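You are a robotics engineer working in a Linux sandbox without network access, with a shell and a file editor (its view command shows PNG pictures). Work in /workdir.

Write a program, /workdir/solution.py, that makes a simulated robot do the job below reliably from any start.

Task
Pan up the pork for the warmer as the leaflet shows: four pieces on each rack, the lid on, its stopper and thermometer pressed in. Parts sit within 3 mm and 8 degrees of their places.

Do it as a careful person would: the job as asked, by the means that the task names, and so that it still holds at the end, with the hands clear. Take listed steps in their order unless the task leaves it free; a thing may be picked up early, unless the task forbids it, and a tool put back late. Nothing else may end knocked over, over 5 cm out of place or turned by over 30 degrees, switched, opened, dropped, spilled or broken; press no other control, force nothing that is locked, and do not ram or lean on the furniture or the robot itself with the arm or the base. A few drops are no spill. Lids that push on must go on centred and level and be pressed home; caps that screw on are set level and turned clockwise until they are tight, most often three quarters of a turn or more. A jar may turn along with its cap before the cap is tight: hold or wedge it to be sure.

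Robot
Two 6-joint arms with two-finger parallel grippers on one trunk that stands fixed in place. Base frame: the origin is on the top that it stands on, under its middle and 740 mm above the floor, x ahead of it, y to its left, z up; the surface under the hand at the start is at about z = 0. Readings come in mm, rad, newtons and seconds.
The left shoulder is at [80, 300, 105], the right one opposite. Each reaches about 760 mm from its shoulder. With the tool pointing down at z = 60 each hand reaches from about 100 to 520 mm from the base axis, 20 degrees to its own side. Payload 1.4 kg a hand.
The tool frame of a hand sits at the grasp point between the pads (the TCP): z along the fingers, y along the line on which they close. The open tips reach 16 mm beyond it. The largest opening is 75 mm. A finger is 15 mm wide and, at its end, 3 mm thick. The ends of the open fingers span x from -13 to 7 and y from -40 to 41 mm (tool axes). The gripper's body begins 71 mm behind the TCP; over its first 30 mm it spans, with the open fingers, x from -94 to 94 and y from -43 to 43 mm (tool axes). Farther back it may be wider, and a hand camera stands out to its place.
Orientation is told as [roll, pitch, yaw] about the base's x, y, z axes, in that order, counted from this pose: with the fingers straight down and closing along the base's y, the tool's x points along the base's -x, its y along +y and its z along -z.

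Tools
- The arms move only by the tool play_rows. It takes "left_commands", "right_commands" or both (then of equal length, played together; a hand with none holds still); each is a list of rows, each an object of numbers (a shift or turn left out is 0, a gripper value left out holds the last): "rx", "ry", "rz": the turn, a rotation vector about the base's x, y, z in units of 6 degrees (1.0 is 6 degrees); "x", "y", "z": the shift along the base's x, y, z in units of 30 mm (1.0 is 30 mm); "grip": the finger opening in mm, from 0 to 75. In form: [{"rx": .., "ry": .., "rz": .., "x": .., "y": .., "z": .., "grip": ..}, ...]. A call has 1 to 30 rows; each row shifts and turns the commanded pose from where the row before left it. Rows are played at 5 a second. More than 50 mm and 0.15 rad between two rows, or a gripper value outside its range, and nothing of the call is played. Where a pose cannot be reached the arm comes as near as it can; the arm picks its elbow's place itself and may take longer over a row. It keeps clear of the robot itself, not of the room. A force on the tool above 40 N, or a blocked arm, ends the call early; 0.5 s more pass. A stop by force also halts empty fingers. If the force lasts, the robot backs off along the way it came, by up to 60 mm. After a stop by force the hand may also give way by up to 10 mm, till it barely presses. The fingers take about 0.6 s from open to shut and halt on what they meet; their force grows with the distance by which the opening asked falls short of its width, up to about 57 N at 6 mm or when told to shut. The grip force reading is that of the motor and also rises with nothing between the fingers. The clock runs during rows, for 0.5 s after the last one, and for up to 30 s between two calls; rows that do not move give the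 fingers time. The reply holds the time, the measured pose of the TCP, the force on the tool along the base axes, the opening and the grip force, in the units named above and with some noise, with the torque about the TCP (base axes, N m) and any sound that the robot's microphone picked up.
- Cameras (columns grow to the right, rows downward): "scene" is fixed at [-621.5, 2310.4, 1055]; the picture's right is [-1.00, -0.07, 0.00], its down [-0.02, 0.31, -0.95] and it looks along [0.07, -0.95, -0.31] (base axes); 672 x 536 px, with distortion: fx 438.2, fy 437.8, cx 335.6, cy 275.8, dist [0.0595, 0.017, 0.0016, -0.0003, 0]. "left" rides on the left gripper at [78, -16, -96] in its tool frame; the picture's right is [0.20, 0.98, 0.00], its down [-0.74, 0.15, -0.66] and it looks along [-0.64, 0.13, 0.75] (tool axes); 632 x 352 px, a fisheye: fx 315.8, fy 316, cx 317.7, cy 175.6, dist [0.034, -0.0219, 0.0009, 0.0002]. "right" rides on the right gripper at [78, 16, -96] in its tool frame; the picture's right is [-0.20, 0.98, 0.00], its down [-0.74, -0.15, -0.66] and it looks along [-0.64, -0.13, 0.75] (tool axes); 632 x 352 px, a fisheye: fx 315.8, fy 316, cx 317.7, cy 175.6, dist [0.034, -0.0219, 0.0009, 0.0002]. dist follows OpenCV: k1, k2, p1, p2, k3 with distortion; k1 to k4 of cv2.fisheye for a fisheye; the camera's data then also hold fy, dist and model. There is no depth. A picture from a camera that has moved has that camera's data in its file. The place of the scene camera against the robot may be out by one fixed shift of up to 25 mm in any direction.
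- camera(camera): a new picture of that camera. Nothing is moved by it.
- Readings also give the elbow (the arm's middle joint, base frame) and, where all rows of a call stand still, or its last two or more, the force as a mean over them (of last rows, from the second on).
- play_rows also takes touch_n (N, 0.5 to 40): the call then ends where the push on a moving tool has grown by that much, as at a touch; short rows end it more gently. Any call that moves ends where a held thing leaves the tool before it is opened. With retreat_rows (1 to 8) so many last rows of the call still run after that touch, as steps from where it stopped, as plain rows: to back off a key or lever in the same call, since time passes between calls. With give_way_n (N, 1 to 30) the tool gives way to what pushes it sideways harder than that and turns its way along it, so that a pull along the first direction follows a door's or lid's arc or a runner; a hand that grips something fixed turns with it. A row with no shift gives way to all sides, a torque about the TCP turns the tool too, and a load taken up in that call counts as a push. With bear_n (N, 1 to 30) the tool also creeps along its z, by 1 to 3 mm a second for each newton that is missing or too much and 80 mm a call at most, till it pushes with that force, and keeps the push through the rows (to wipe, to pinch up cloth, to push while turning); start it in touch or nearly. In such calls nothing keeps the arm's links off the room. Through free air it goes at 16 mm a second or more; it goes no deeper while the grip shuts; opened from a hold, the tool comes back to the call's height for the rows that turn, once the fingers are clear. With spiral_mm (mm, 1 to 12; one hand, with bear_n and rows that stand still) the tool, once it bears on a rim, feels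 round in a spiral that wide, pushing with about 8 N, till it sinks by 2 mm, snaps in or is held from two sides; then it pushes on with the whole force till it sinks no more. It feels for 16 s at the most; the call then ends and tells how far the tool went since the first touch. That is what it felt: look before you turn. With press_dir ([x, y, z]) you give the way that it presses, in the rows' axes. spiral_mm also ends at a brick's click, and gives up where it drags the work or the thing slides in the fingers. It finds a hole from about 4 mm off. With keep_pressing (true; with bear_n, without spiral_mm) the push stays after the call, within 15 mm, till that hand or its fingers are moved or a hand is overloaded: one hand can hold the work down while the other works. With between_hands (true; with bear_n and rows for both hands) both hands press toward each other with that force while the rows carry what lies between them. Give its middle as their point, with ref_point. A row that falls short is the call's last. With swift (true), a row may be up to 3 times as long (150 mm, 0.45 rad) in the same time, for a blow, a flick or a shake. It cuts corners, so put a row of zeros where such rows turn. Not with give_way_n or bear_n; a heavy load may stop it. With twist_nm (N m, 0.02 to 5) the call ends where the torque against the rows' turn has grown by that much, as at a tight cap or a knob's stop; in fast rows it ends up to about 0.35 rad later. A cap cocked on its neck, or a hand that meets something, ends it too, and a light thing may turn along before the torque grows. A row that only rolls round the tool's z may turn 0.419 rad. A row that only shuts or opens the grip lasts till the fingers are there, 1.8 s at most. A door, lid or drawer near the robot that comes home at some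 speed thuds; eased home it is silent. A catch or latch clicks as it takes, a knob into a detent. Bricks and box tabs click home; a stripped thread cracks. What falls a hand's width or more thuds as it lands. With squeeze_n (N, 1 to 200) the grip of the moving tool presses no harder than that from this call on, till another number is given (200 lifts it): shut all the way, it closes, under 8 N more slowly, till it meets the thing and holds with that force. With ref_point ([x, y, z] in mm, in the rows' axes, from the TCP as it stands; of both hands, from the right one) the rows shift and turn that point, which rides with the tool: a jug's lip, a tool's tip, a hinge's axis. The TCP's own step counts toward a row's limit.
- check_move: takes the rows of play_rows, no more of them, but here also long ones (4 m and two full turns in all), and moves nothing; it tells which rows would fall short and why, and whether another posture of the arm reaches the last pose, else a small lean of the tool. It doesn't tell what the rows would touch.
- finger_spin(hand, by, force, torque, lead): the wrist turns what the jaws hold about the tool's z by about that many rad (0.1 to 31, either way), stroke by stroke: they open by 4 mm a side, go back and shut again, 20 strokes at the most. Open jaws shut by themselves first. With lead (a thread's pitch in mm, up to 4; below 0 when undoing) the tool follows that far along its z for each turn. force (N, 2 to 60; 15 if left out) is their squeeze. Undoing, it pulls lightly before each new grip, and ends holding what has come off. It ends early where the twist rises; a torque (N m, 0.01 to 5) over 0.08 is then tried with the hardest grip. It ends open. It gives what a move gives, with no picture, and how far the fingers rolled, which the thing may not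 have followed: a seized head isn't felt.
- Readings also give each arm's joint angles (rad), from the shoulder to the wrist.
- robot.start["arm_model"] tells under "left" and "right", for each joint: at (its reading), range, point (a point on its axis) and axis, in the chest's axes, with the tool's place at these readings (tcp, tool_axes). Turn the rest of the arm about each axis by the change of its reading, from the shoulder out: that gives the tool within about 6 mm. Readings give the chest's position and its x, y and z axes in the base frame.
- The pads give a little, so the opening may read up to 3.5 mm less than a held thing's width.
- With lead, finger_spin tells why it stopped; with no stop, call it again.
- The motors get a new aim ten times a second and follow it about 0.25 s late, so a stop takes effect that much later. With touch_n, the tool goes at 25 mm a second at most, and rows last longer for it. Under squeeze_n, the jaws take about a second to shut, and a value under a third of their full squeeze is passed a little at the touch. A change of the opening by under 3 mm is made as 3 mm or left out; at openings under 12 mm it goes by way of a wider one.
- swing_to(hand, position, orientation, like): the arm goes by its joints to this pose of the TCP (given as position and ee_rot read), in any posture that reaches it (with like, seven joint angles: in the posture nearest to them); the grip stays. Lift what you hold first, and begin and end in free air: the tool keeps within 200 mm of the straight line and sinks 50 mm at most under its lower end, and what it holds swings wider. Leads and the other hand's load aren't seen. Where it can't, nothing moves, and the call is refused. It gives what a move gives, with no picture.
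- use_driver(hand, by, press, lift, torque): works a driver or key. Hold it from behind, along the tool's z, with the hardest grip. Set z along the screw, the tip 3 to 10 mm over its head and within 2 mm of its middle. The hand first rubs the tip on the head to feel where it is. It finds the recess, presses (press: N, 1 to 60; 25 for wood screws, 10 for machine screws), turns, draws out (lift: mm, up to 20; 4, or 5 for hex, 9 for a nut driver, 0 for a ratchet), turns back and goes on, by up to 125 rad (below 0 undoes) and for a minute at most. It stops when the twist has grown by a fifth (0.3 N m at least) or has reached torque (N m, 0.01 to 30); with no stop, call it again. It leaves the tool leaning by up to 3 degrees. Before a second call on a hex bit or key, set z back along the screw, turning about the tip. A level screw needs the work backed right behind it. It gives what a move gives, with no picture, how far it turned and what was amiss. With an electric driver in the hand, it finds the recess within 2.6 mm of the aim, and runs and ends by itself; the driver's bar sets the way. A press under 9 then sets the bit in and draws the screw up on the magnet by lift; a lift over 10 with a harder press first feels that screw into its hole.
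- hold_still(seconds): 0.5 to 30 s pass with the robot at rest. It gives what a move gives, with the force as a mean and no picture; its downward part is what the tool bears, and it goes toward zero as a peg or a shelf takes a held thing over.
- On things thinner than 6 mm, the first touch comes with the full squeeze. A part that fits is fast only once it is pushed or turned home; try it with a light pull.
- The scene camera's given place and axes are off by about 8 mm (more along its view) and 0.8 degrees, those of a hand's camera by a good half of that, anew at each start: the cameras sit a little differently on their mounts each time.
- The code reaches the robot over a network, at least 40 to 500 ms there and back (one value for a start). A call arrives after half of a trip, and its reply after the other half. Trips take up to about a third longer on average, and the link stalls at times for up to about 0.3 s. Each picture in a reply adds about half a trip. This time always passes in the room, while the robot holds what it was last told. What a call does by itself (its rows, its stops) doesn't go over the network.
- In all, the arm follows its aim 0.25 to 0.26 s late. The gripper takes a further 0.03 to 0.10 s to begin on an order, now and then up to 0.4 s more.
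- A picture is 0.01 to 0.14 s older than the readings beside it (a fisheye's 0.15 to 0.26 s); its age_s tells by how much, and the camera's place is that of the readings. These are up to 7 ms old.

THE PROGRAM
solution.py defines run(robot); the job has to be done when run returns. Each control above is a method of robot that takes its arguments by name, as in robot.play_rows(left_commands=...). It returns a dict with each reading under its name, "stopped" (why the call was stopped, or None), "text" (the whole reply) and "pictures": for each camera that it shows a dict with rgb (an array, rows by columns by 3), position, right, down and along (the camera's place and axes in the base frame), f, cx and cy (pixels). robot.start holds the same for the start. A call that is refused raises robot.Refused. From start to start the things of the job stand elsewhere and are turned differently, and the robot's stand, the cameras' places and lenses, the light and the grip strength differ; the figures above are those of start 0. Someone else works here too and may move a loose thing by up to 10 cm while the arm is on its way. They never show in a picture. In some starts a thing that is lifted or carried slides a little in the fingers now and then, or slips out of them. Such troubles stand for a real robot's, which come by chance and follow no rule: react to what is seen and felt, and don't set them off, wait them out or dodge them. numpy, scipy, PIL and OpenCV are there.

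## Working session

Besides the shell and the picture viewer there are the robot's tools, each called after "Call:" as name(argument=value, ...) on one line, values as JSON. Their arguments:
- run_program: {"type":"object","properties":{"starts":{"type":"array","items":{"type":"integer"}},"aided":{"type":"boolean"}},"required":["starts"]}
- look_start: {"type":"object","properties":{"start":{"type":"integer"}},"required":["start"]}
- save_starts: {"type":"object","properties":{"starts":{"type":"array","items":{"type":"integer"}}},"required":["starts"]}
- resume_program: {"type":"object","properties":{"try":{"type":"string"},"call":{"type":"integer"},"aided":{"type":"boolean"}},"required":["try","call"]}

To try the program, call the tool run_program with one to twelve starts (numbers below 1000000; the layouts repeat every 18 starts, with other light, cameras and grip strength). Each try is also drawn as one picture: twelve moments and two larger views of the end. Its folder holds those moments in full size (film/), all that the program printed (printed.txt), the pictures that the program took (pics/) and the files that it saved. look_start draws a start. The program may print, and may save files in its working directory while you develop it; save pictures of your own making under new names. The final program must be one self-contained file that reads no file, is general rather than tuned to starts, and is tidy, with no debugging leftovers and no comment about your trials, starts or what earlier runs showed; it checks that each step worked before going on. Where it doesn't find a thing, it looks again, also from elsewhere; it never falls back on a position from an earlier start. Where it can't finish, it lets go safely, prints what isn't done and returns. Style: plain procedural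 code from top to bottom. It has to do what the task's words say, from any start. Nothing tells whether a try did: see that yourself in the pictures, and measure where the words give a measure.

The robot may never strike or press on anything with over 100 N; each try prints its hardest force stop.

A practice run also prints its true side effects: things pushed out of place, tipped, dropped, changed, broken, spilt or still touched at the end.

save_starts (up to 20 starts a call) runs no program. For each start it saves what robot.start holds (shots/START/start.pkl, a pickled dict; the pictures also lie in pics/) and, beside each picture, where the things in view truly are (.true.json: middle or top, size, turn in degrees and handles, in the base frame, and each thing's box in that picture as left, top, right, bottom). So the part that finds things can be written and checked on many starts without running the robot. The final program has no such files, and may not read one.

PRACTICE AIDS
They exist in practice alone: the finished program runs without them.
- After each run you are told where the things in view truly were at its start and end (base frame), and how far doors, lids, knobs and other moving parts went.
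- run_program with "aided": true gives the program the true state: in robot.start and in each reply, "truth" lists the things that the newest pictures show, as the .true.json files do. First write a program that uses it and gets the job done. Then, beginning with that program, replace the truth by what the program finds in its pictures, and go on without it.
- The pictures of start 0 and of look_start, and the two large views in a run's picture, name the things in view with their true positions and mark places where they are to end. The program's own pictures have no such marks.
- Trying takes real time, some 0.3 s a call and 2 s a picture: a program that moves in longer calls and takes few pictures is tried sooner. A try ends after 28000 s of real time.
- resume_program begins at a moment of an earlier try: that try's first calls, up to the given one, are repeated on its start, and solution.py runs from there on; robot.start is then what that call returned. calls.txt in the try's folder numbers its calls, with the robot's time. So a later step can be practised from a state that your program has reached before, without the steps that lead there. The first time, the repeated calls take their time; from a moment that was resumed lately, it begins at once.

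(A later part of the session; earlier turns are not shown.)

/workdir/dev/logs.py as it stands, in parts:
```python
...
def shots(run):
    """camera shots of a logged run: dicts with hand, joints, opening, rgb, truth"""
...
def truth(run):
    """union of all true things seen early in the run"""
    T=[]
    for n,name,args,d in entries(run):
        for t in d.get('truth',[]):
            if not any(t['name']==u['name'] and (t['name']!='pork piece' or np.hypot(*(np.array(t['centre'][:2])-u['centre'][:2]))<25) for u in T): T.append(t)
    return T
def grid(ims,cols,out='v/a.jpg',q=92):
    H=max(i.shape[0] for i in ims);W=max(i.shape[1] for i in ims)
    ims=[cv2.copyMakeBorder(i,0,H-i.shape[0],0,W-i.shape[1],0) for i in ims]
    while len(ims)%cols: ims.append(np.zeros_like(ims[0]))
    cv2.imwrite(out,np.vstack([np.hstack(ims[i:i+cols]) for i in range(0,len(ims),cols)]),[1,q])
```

```bash
cd /workdir; cat dev/lib.py dev/logs.py dev/shim.py dev/e4.py dev/s2.py dev/b1.py
```

```text
import glob as _g
for _f in sorted(_g.glob('/workdir/src/[a-y]_*.py')): exec(compile(open(_f).read(),_f,'exec'))
from logs import *
def show(rgb,sets,camera,sc=2,gamma=.6):
    im=cv2.resize((255*(rgb[...,::-1]/255)**gamma).astype(np.uint8),None,fx=sc,fy=sc,interpolation=cv2.INTER_CUBIC)
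    for P,good in sets:
        for u,g in zip(project(carry(inverse(camera),P[:,:3])),np.broadcast_to(good,len(P))):
            cv2.circle(im,tuple(np.round(((u+.5)*sc-.5)*8).astype(int).tolist()),8,(0,255,0) if g>.4 else (255,0,255),-1,cv2.LINE_AA,3)
    return im
def grey(rgb): return cv2.GaussianBlur(np.log(rgb.astype(np.float32).mean(2)+12),(0,0),.7)
def bundle(items,build,G,sig,iters=(2.,1.5,1.,.8,.7),prior=None,verbose=True):
    """items: records with view,pose,spread,key; refine shape parameters G with a free pose per item"""
    keys=[k for k in G if sig.get(k,sig.get('*'))];G=dict(G);G0=dict(G);S=np.array([sig.get(k,sig.get('*')) for k in keys])
    for it in items: it.pose0=it.pose.copy()
    for width in iters:
        H=np.diag(1/S**2.);g=-np.array([G[k]-G0[k] for k in keys])/S**2.;back=[];sc=[];cache={}
        for it in items:
            if it.key not in cache:
                E0=build(G,it.key);D=[]
                for k in keys:
                    E=build({**G,k:G[k]+1e-3},it.key);D.append((E[:,:3]-E0[:,:3])/1e-3 if len(E)==len(E0) else E0[:,:3]*0)
                cache[it.key]=E0,np.array(D)
            E0,D=cache[it.key];E=edges_of(Record(edges=E0,bodies=[]),it.pose,it.view.camera);seen=in_sight(it.view,E,getattr(it,'screens',()))
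            if seen.sum()<12: continue
            st,J=profiles(it.view,E[seen],it.pose[:3,3],np.ceil(3*width));off,wt=peaks(st)
            b=wt*np.exp(-.5*(off/width)**2);tot=b.sum(1);tr=tot/(tot+.15);y=(b*off).sum(1)/(tot+1e-9);it.edges=E[seen];it.found=b.max(1);it.seen=seen;sc.append(it.found.mean())
            K=np.einsum('kni,ni->nk',D[:,seen]@it.pose[:3,:3].T,J[:,:3]);F=np.linalg.inv(it.spread)
            A=np.linalg.inv(F+J.T@(J*tr[:,None]));B=J.T@(K*tr[:,None]);a=J.T@(tr*y)-F@difference(it.pose,it.pose0)
            H+=K.T@(K*tr[:,None])-B.T@A@B;g+=K.T@(tr*y)-B.T@A@a;back.append((it,A,B,a))
        d=np.linalg.solve(H,g)*1.3
        for k,v in zip(keys,d): G[k]+=v
        for it,A,B,a in back: it.pose=nudge(it.pose,A@(a*1.3-B@d))
        if verbose: print(width,np.mean(sc).round(3),end='; ')
    print({k:round(float(G[k]),2) for k in G});return G
import pickle,glob,numpy as np,cv2,os,json
np.set_printoptions(precision=2,suppress=True,linewidth=200)
def entries(run):
    f=open(run+'/log.pkl','rb');out=[]
    while True:
        try: out.append(pickle.load(f))
        except Exception: return out
def shots(run):
    """camera shots of a logged run: dicts with hand, joints, opening, rgb, truth"""
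    out=[];L=entries(run);files=sorted(f for f in glob.glob(run+'/pics/*t.png') if '/000_' not in f);k=0
    for n,name,args,d in L:
        if 'left_position' in d: prev=d
        if name=='camera':
            h=args['camera']
            if h=='scene': continue
            out.append(dict(hand=h,joints=np.delete(prev[h+'_joint angles'],2),opening=prev[h+'_grip_width'],rgb=cv2.imread(files[k])[...,::-1].copy(),truth=d.get('truth',[]),n=n,file=files[k],prev=prev));k+=1
    return out
def truth(run):
    """union of all true things seen early in the run"""
    T=[]
    for n,name,args,d in entries(run):
        for t in d.get('truth',[]):
            if not any(t['name']==u['name'] and (t['name']!='pork piece' or np.hypot(*(np.array(t['centre'][:2])-u['centre'][:2]))<25) for u in T): T.append(t)
    return T
def grid(ims,cols,out='v/a.jpg',q=92):
    H=max(i.shape[0] for i in ims);W=max(i.shape[1] for i in ims)
    ims=[cv2.copyMakeBorder(i,0,H-i.shape[0],0,W-i.shape[1],0) for i in ims]
    while len(ims)%cols: ims.append(np.zeros_like(ims[0]))
    cv2.imwrite(out,np.vstack([np.hstack(ims[i:i+cols]) for i in range(0,len(ims),cols)]),[1,q])


# ---- development shim
import pickle as _pk, time as _tm
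class _Proxy:
    def __init__(s, robot):
        s._r = robot; s.start = robot.start; s.Refused = robot.Refused; s.n = 0; s.truth = {}
        s.f = open('log.pkl', 'wb'); s._put('start', {}, robot.start)
    def _put(s, name, args, r):
        d = {k: v for k, v in r.items() if k != 'pictures'}
        d['pictures'] = {h: {k: v for k, v in p.items() if k != 'rgb'} for h, p in r.get('pictures', {}).items()}
        if 'truth' in r: s.last_truth = r['truth']
        _pk.dump((s.n, name, args, d), s.f); s.f.flush()
    def __getattr__(s, name):
        def call(**k):
            s.n += 1
            try: r = getattr(s._r, name)(**k)
            except s.Refused as e:
                print('REFUSED', s.n, name, e); raise
            s._put(name, k, r); return r
        return call
_run = run
def run(robot):
    np.set_printoptions(precision=2, suppress=True, linewidth=200)
    t = _tm.time()
    _run(_Proxy(robot))
    print('real %.0f s, cpu %.0f s' % (_tm.time() - t, _tm.process_time()))
ROW_UNIT = np.array([30, 30, 30, 6 * DEG, 6 * DEG, 6 * DEG])
SURVEY = [((-1.4, -0.2, 1.4, 1.4, 1.2, 1.9), 75), ((-1.3, 0.5, 0.7, 1.4, 0.8, 1.9), 75),
          ((-0.5, -0.4, 1.8, 1.4, 0.7, 1.9), 75), ((-0.7, 0.0, 1.4, 1.3, 0.6, 1.9), 0),
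          ((0.3, 0.4, 0.8, 1.4, 1.1, 1.9), 0), ((0.3, 0.1, 1.3, 1.2, 0.7, 1.9), 0),
          ((0.3, -0.3, 1.75, 1.4, 1.57, 0.0), 75), ((1.2, -0.6, 2.0, 1.4, 2.6, -1.9), 0),
          ((0.2, -0.2, 1.7, 1.4, 2.5, -1.9), 0), ((-0.6, -0.1, 1.5, 1.4, 2.2, -1.5), 75)]
def go(robot, st, h, q, grip):
    q0 = np.delete(st[0][h + '_joint angles'], 2)
    path = np.linspace(q0, q, 60); T = links(h, path)[:, 6]
    d = np.array([difference(b, a) for a, b in zip(T, T[1:])])
    cost = np.r_[0, np.cumsum(np.maximum(length(d[:, :3]) / 46, length(d[:, 3:]) / .14))]
    n = int(np.ceil(cost[-1] + 1)); wts = np.ones(n); wts[0] = wts[-1] = .5
    at = np.r_[0, np.cumsum(wts)] / wts.sum() * cost[-1]
    T = links(h, np.stack([np.interp(at, cost, path[:, j]) for j in range(6)], 1))[:, 6]
    rows = [dict(zip(('x', 'y', 'z', 'rx', 'ry', 'rz'), map(float, difference(b, a) / ROW_UNIT)), grip=grip) for a, b in zip(T, T[1:])] + [{'x': 0.0}]
    for i in range(0, len(rows), 30): st[0] = robot.play_rows(**{h + '_commands': rows[i:i + 30]})
    q1 = np.delete(st[0][h + '_joint angles'], 2)
    return q1
def run(robot):
    st = [robot.start]
    for h in SIDE:
        q = np.delete(st[0][h + '_joint angles'], 2)
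        go(robot, st, h, (q[0], -0.2, 1.5, 1.4, 1.57, 0), 75)
    for h in ('right', 'left'):
        for q, g in SURVEY:
            q1 = go(robot, st, h, q, g); s = st[0]['stopped']
            p = robot.camera(camera=h)['pictures'][h]
            st[0] = robot.hold_still(seconds=0.5); q2 = np.delete(st[0][h + '_joint angles'], 2)
            c = links(h, q1)[6] @ camera_mount(h)
            open('mv.txt', 'a').write(f"{h} {(q1 - q) * 1000} {(q2 - q1) * 1000} {(p['along'] - c[:3, 2]) * 1000} {s} {st[0]['clock']}\n")
        go(robot, st, h, (-1.3, -0.3, 1.5, 1.4, 1.57, 0), 75)
from lib import *
import time,sys
NAME={'pan':'small roaster pan','low rack':'low pan rack','tall rack':'tall pan rack','lid':'domed pan lid','grate':'cooling grate'}
def tpose(t): return shift(*t['centre'][:2],0)@turn(2,t['yaw']*DEG)
def calibrate(s,verbose=False):
    run=f'runs/006_start{s}';S=shots(run);T={t['name']:t for t in truth(run)}
    w=new_world(None)
    P=pickle.load(open(f'shots/{s}/start.pkl','rb'))
    for h,arm in w.arms.items():
        m=np.mean([grey(v['rgb']) for v in S if v['hand']==h and v['opening']>70],0)
        view=Record(camera=camera_mount(h),images=[m],free=np.ones((352,632),bool));view.free[295:]=0
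        r=fit(view,finger_model(75),np.eye(4),np.diag(np.array([3,3,3,.008,.008,.008])**2))
        r=fit(view,finger_model(75),np.eye(4),np.diag(np.array([3,3,3,.008,.008,.008])**2),start=r.pose)
        arm.camera=inverse(r.pose)@camera_mount(h);print(s,h,'fingers',r.step*[1,1,1,57,57,57],round(r.score,2))
    V=[make_view(w.arms[v['hand']],v['joints'],v['opening'],v['rgb']) for v in S]
    for a,b in zip(V,S): a.rgb=b['rgb'];a.n=b['n']
    kinds=(GRATE,TALL_RACK,LOW_RACK,PAN,LID);det=[]
    for view in V:
        cache={};c=view.camera[:3,3]+view.camera[:3,2]*view.camera[2,3]*.8
        for kind in kinds[:3]:
            tp=tpose(T[NAME[kind.name]])
            if in_picture(view,carry(tp,kind.edges[:,:3])).mean()<.45 or length(tp[:3,3]-view.camera[:3,3])>650: continue
            sp=np.diag(np.array([50,50,10,3*DEG,3*DEG,.3])**2)
            r=max([fit(view,kind,p,sp,start=p) for p in search(view,kind,tp[:3,3],66,count=4)],key=lambda r:r.score)
            if r.score>.45: det.append((r.score*r.share,view,kind,inverse(view.camera)@r.pose))
    th={k.name:add_thing(w,k,tpose(T[NAME[k.name]]),[.5,.5,.3,.002,.002,.4*DEG]) for k in kinds}
    for rep in range(2):
        w.spread=np.diag(np.r_[np.tile(ERROR_SIZES,2),[.5,.5,.3,.002,.002,.4*DEG]*5]**2)
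        for q,view,kind,rel in sorted(det,key=lambda d:-d[0]):
            fade_drift(w,view);t=th[kind.name];H,Sp=expectation(w,view,t);st=view.camera@rel
            if st[:3,0]@t.pose[:3,0]<0: st=st@turn(2,np.pi)
            r=fit(view,kind,t.pose,Sp,start=st)
            if verbose: print(view.n,kind.name,round(r.score,2),round(r.surprise,1))
            if r.surprise<30 and r.score>.4: absorb(w,H,Sp,r)
    items=[]
    for view in V:
        fade_drift(w,view);out=''
        for t in w.things:
            if length(t.pose[:3,3]-view.camera[:3,3])>650: continue
            H,Sp=expectation(w,view,t);scr=[(o.pose,o.kind.slabs) for o in w.things if o is not t and o.kind in(PAN,LID)]
            r=fit(view,t.kind,t.pose,Sp,scr)
            if r.share<.25: continue
            out+=f'{t.kind.name[:4]} {r.score:.2f} {r.share:.2f} {r.surprise:.0f} | '
            if r.score>.3 and r.surprise<30: absorb(w,H,Sp,r);aim(view)
        if verbose: print(view.n,out)
    for h,a in w.arms.items(): print(s,h,a.errors[:12]/DEG,a.errors[18:21],a.errors[21:]/DEG)
    return w,V,T
if __name__=='__main__':
    for s in sys.argv[1:]:
        w,V,T=calibrate(int(s),len(sys.argv)==2)
        pickle.dump((w,[Record(hand=v.arm.hand,camera=v.camera,n=v.n,rgb=v.rgb,free=v.free,joints=v.joints) for v in V],truth(f'runs/006_start{s}')),open(f'/tmp/cal{s}.pkl','wb'))
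from lib import *
import sys
STARTS=(0,1,2,3,5,6,7,9,12,14,16,17)
def load(s):
    w,V,T=pickle.load(open(f'/tmp/cal{s}.pkl','rb'))
    for v in V: v.images=[grey(v.rgb)]
    return w,V,T
def porks(T): return [(shift(*t['centre'])@turn(2,t['yaw']*DEG),slab(48,20,18,-18,18)[None]) for t in T if t['name']=='pork piece']
def collect(name,sizes,starts=STARTS,maxd=560,minscore=.3):
    items=[]
    for s in starts:
        w,V,T=load(s);t=[t for t in w.things if t.kind.name==name][0]
        scr=[(o.pose,o.kind.slabs) for o in w.things if o is not t and o.kind.name in('pan','lid')]+porks(T)
        for v in V:
            if length(t.pose[:3,3]-v.camera[:3,3])>maxd: continue
            sp=np.diag(np.square(sizes));r=fit(v,t.kind,t.pose,sp,scr)
            if r.share>.45 and r.score>minscore: items.append(Record(view=v,pose=r.pose,spread=sp,key=0,screens=scr,s=s))
    return items
def rates(items,parts):
    n=np.cumsum([0]+[len(p) for p in parts]);tot=np.zeros(n[-1]);cnt=tot.copy()
    for it in items:
        if len(it.seen)==len(tot): tot[it.seen]+=it.found;cnt[it.seen]+=1
    print('rates',np.array([tot[a:b].sum()/max(cnt[a:b].sum(),1) for a,b in zip(n,n[1:])]))
def nstrip(c,n,*a,**k):
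    c=np.array(c,float);return strip(c,length(np.diff(c,axis=0)).sum()/n,*a,**k)
if __name__=='__main__':
    items=collect('grate',[3,3,8,.01,.01,.01],STARTS[::2]);print(len(items))
    parts=lambda G:[nstrip([(-140,y,G['z']),(140,y,G['z'])],14,1.5) for y in np.linspace(-G['b'],G['b'],15)]+[nstrip(loop(152,140,4,G['oz']),140,face=(0,1)),nstrip(loop(G['ia'],G['ib'],4,G['oz']),140,bright=1)]
    G=bundle(items,lambda G,k:np.vstack(parts(G)),dict(z=16.5,b=129.5,oz=14,ia=149,ib=137),{'*':3,'z':0},iters=(2,2,2,1.5,1.5,1,1,1,.7,.7,.7));rates(items,parts(G))
    print(np.mean([it.pose[2,3] for it in items]))
    grid([show(it.view.rgb,[(it.edges,it.found)],it.view.camera,1.6) for it in items[2:26:4]],2)
```

```bash
cd /workdir; cat dev/m.py; ls /tmp/cal*.pkl; ls runs/006_start1 runs/006_start1/pics | head -60; python3 - <<'E'
import sys; sys.path.insert(0,'dev')
from lib import *
S=shots('runs/006_start1')
grid([cv2.resize((255*(s['rgb'][...,::-1]/255)**.7).astype(np.uint8),None,fx=.75,fy=.75,interpolation=cv2.INTER_AREA) for s in S],4)
for t in truth('runs/006_start1'): print(t)
E
```

```text
import cv2,sys,numpy as np
# usage: m.py out cols scale files...
out,cols,sc=sys.argv[1],int(sys.argv[2]),float(sys.argv[3])
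ims=[]
for f in sys.argv[4:]:
    im=cv2.imread(f)
    im=cv2.resize(im,None,fx=sc,fy=sc,interpolation=cv2.INTER_CUBIC if sc>1 else cv2.INTER_AREA)
    cv2.putText(im,f.split('/')[-1][:-4],(5,18),0,0.6,(0,255,255),1);ims.append(im)
H=max(i.shape[0] for i in ims);W=max(i.shape[1] for i in ims)
ims=[cv2.copyMakeBorder(i,0,H-i.shape[0],0,W-i.shape[1],0) for i in ims]
while len(ims)%cols: ims.append(np.zeros_like(ims[0]))
cv2.imwrite(out,np.vstack([np.hstack(ims[i:i+cols]) for i in range(0,len(ims),cols)]),[cv2.IMWRITE_JPEG_QUALITY,92])
/tmp/cal0.pkl
/tmp/cal1.pkl
/tmp/cal12.pkl
/tmp/cal14.pkl
/tmp/cal16.pkl
/tmp/cal17.pkl
/tmp/cal2.pkl
/tmp/cal3.pkl
/tmp/cal5.pkl
/tmp/cal6.pkl
/tmp/cal7.pkl
/tmp/cal9.pkl
runs/006_start1:
calls.txt
film
film.png
log.pkl
mv.txt
pics
printed.txt
solution.py

runs/006_start1/pics:
000_left.json
000_left.png
000_right.json
000_right.png
000_scene.json
000_scene.png
005_right.json
005_right.png
008_right.json
008_right.png
012_right.json
012_right.png
015_right.json
015_right.png
019_right.json
019_right.png
022_right.json
022_right.png
026_right.json
026_right.png
030_right.json
030_right.png
033_right.json
033_right.png
037_right.json
037_right.png
043_left.json
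043_left.png
046_left.json
046_left.png
050_left.json
050_left.png
053_left.json
053_left.png
057_left.json
057_left.png
060_left.json
060_left.png
064_left.json
064_left.png
068_left.json
068_left.png
071_left.json
071_left.png
075_left.json
075_left.png
{'name': 'small roaster pan', 'centre': [317.0, 250.0, 30.0], 'size': [316.0, 184.0, 60.0], 'yaw': -90.0, 'tilt': 0, 'foot_top_z': [0.0, 60.0]}
{'name': 'low pan rack', 'centre': [176.0, 571.0, 21.0], 'size': [272.0, 125.0, 41.0], 'yaw': 155.0, 'tilt': 0, 'foot_top_z': [0.0, 41.0]}
{'name': 'tall pan rack', 'centre': [437.0, 587.0, 47.0], 'size': [272.0, 152.0, 93.0], 'yaw': -88.0, 'tilt': 0, 'foot_top_z': [0.0, 93.0]}
{'name': 'pork piece', 'centre': [180.0, 18.0, 20.0], 'size': [101.0, 44.0, 40.0], 'yaw': -90.0, 'tilt': 0, 'foot_top_z': [0.0, 40.0]}
{'name': 'pork piece', 'centre': [274.0, -62.0, 38.0], 'size': [101.0, 44.0, 40.0], 'yaw': -4.0, 'tilt': 0, 'foot_top_z': [18.0, 58.0]}
{'name': 'pork piece', 'centre': [401.0, -198.0, 38.0], 'size': [101.0, 44.0, 40.0], 'yaw': -146.0, 'tilt': 0, 'foot_top_z': [18.0, 58.0]}
{'name': 'pork piece', 'centre': [231.0, -313.0, 22.0], 'size': [101.0, 44.0, 40.0], 'yaw': -23.0, 'tilt': 124, 'foot_top_z': [-8.0, 51.0]}
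{'name': 'pork piece', 'centre': [385.0, 43.0, 38.0], 'size': [101.0, 44.0, 40.0], 'yaw': -17.0, 'tilt': 0, 'foot_top_z': [18.0, 58.0]}
{'name': 'pork piece', 'centre': [634.0, 5.0, 20.0], 'size': [101.0, 44.0, 40.0], 'yaw': -145.0, 'tilt': 0, 'foot_top_z': [0.0, 40.0]}
{'name': 'pork piece', 'centre': [397.0, -99.0, 38.0], 'size': [101.0, 44.0, 40.0], 'yaw': 9.0, 'tilt': 0, 'foot_top_z': [18.0, 58.0]}
{'name': 'pork piece', 'centre': [359.0, -311.0, 20.0], 'size': [101.0, 44.0, 40.0], 'yaw': -96.0, 'tilt': 0, 'foot_top_z': [0.0, 40.0]}
{'name': 'domed pan lid', 'centre': [596.0, 309.0, 57.0], 'size': [314.0, 182.0, 113.0], 'yaw': -179.0, 'tilt': 0, 'foot_top_z': [0.0, 113.0], 'handles': [[596.0, 309.0, 105.0]]}
{'name': 'vent stopper', 'centre': [507.0, -172.0, 15.0], 'size': [26.0, 26.0, 29.0], 'yaw': -7.0, 'tilt': 0, 'foot_top_z': [0.0, 29.0]}
{'name': 'pan thermometer', 'centre': [572.0, 112.0, 19.0], 'size': [42.0, 42.0, 38.0], 'yaw': 47.0, 'tilt': 0, 'foot_top_z': [0.0, 39.0]}
{'name': 'cooling grate', 'centre': [342.0, -100.0, 9.0], 'size': [304.0, 280.0, 18.0], 'yaw': -90.0, 'tilt': 0, 'foot_top_z': [0.0, 18.0]}
{'name': 'leaflet', 'centre': [631.0, 645.0, 133.0], 'size': [420.0, 193.0, 265.0], 'yaw': -91.0, 'tilt': 0, 'foot_top_z': [0.0, 265.0]}
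```

View /workdir/v/a.jpg

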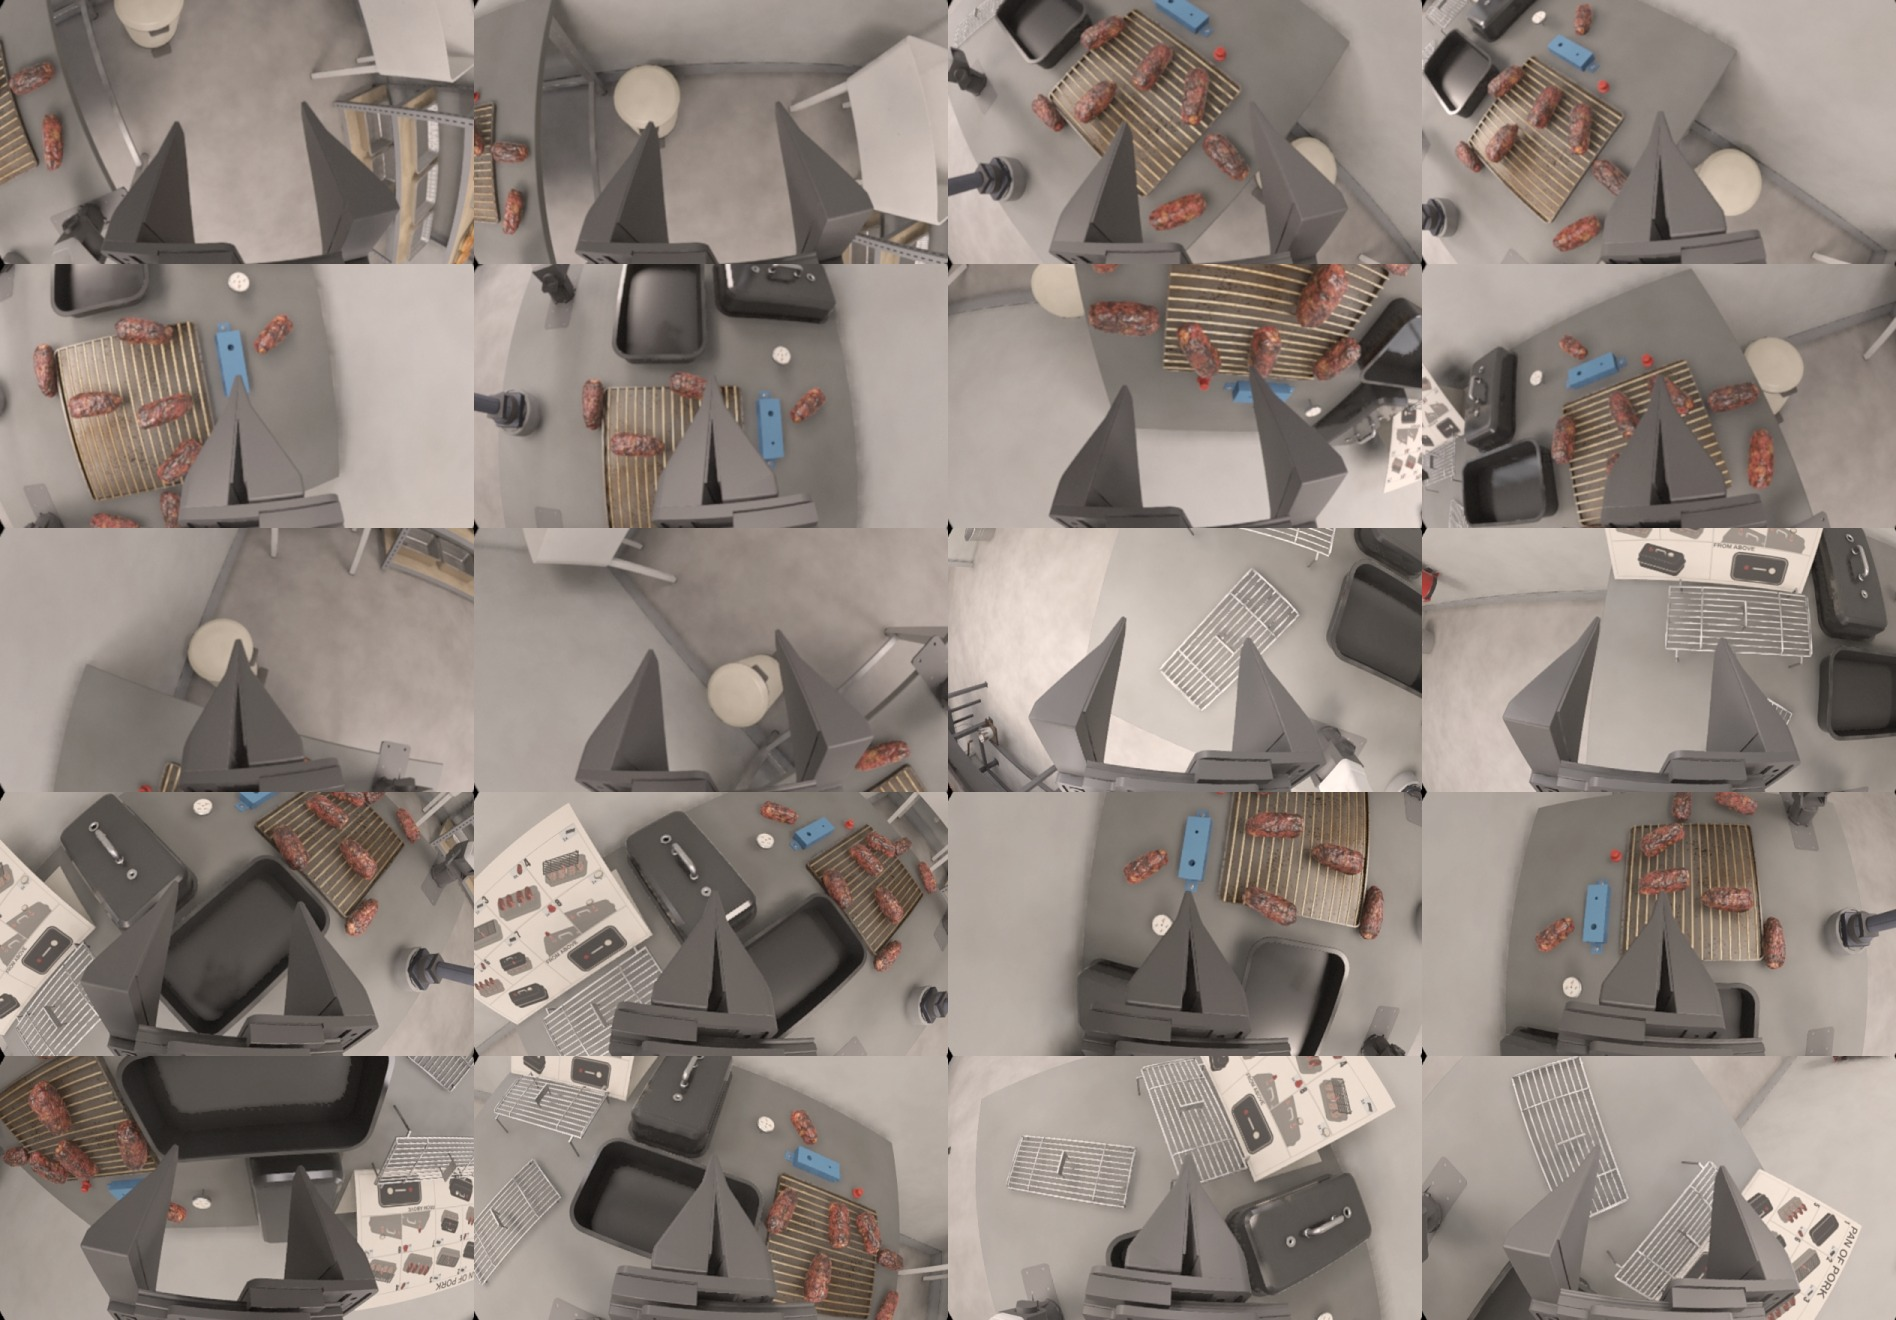

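```bash
cd /workdir; ls -la v | head -50; ls runs/005_start4/pics | wc -l; cat runs/006_start1/printed.txt | head -30; cat dev/e3.py
```

```text
total 4444
drwxr-xr-x 2 agent agent   4096 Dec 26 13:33 .
drwxr-xr-x 9 agent agent   4096 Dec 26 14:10 ..
-rw-r--r-- 1 agent agent 700742 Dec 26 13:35 T.png
-rw-r--r-- 1 agent agent 434242 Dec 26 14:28 a.jpg
-rw-r--r-- 1 agent agent 804697 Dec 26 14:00 b.jpg
-rw-r--r-- 1 agent agent 167234 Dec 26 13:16 lay0.png
-rw-r--r-- 1 agent agent 168178 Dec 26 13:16 lay1.png
-rw-r--r-- 1 agent agent 619191 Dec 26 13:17 left.jpg
-rw-r--r-- 1 agent agent   3441 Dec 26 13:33 mask.png
-rw-r--r-- 1 agent agent 696958 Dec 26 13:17 right.jpg
-rw-r--r-- 1 agent agent 459374 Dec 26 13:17 sc0.jpg
-rw-r--r-- 1 agent agent 461743 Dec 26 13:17 sc1.jpg
194
real 183 s, cpu 1 s
def run(robot):
    keep('start',robot.start)
    T={t['name']:np.array(t['centre']) for t in robot.start['truth']}
    swing(robot,'left',(400,300,230),toolR(0,20))
    swing(robot,'right',(300,-400,230),toolR(-20,20))
    rng=np.random.default_rng(1)
    for h,items in(('left',[('small roaster pan',14,220,380,170),('domed pan lid',12,170,330,170),('low pan rack',8,170,300,130),('tall pan rack',10,170,300,160),('pork piece',0,0,0,0),('leaflet',6,250,400,170)]),
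                   ('right',[('small roaster pan',8,250,450,190),('cooling grate',14,170,330,110),('vent stopper',5,140,230,100),('pan thermometer',5,140,230,90)])):
        V=[]
        for name,n,lo,hi,zm in items:
            for _ in range(n):
                t=T[name]+([*rng.uniform(-100,100,2),20] if name=='cooling grate' else 0)
                v=randview(h,rng,t,lo,hi,zmin=zm,n=60000,ok=lambda p,R,c:(p[1]>50 if h=='left' else p[1]<150))
                if v: V.append(v)
        V=tour(h,V,ik(h,(400,300*SIDE[h],230),toolR(0,20)))
        for v in V:
            shot(robot,h,*v)
        shot(robot,h,(520,300*SIDE[h],280),toolR(0,50))
        for g in(60,44,25,12,5,0):
            play(robot,h,[row(grip=g)]*4);keep('cam',robot.camera(camera=h))
        play(robot,h,[row(grip=75)]*4)
        swing(robot,h,(300,280*SIDE[h],180),toolR(0,20));keep('hold',robot.hold_still(seconds=1))
        if h=='left':
            for ax in range(3):
                for sg in(1,-1):
                    for _ in range(6):
                        d=np.zeros(3);d[ax]=sg*1.5
                        r=play(robot,h,[row(d),row()]);print(d,r[h+'_position'],r[h+'_ee_rot'],r[h+'_wrist_force'])
            for _ in range(3): r=keep('hold',robot.hold_still(seconds=2));print(r[h+'_position'],r[h+'_ee_rot'])
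        swing(robot,h,(250,500*SIDE[h],250),toolR(40*SIDE[h],30))
    dump()
```

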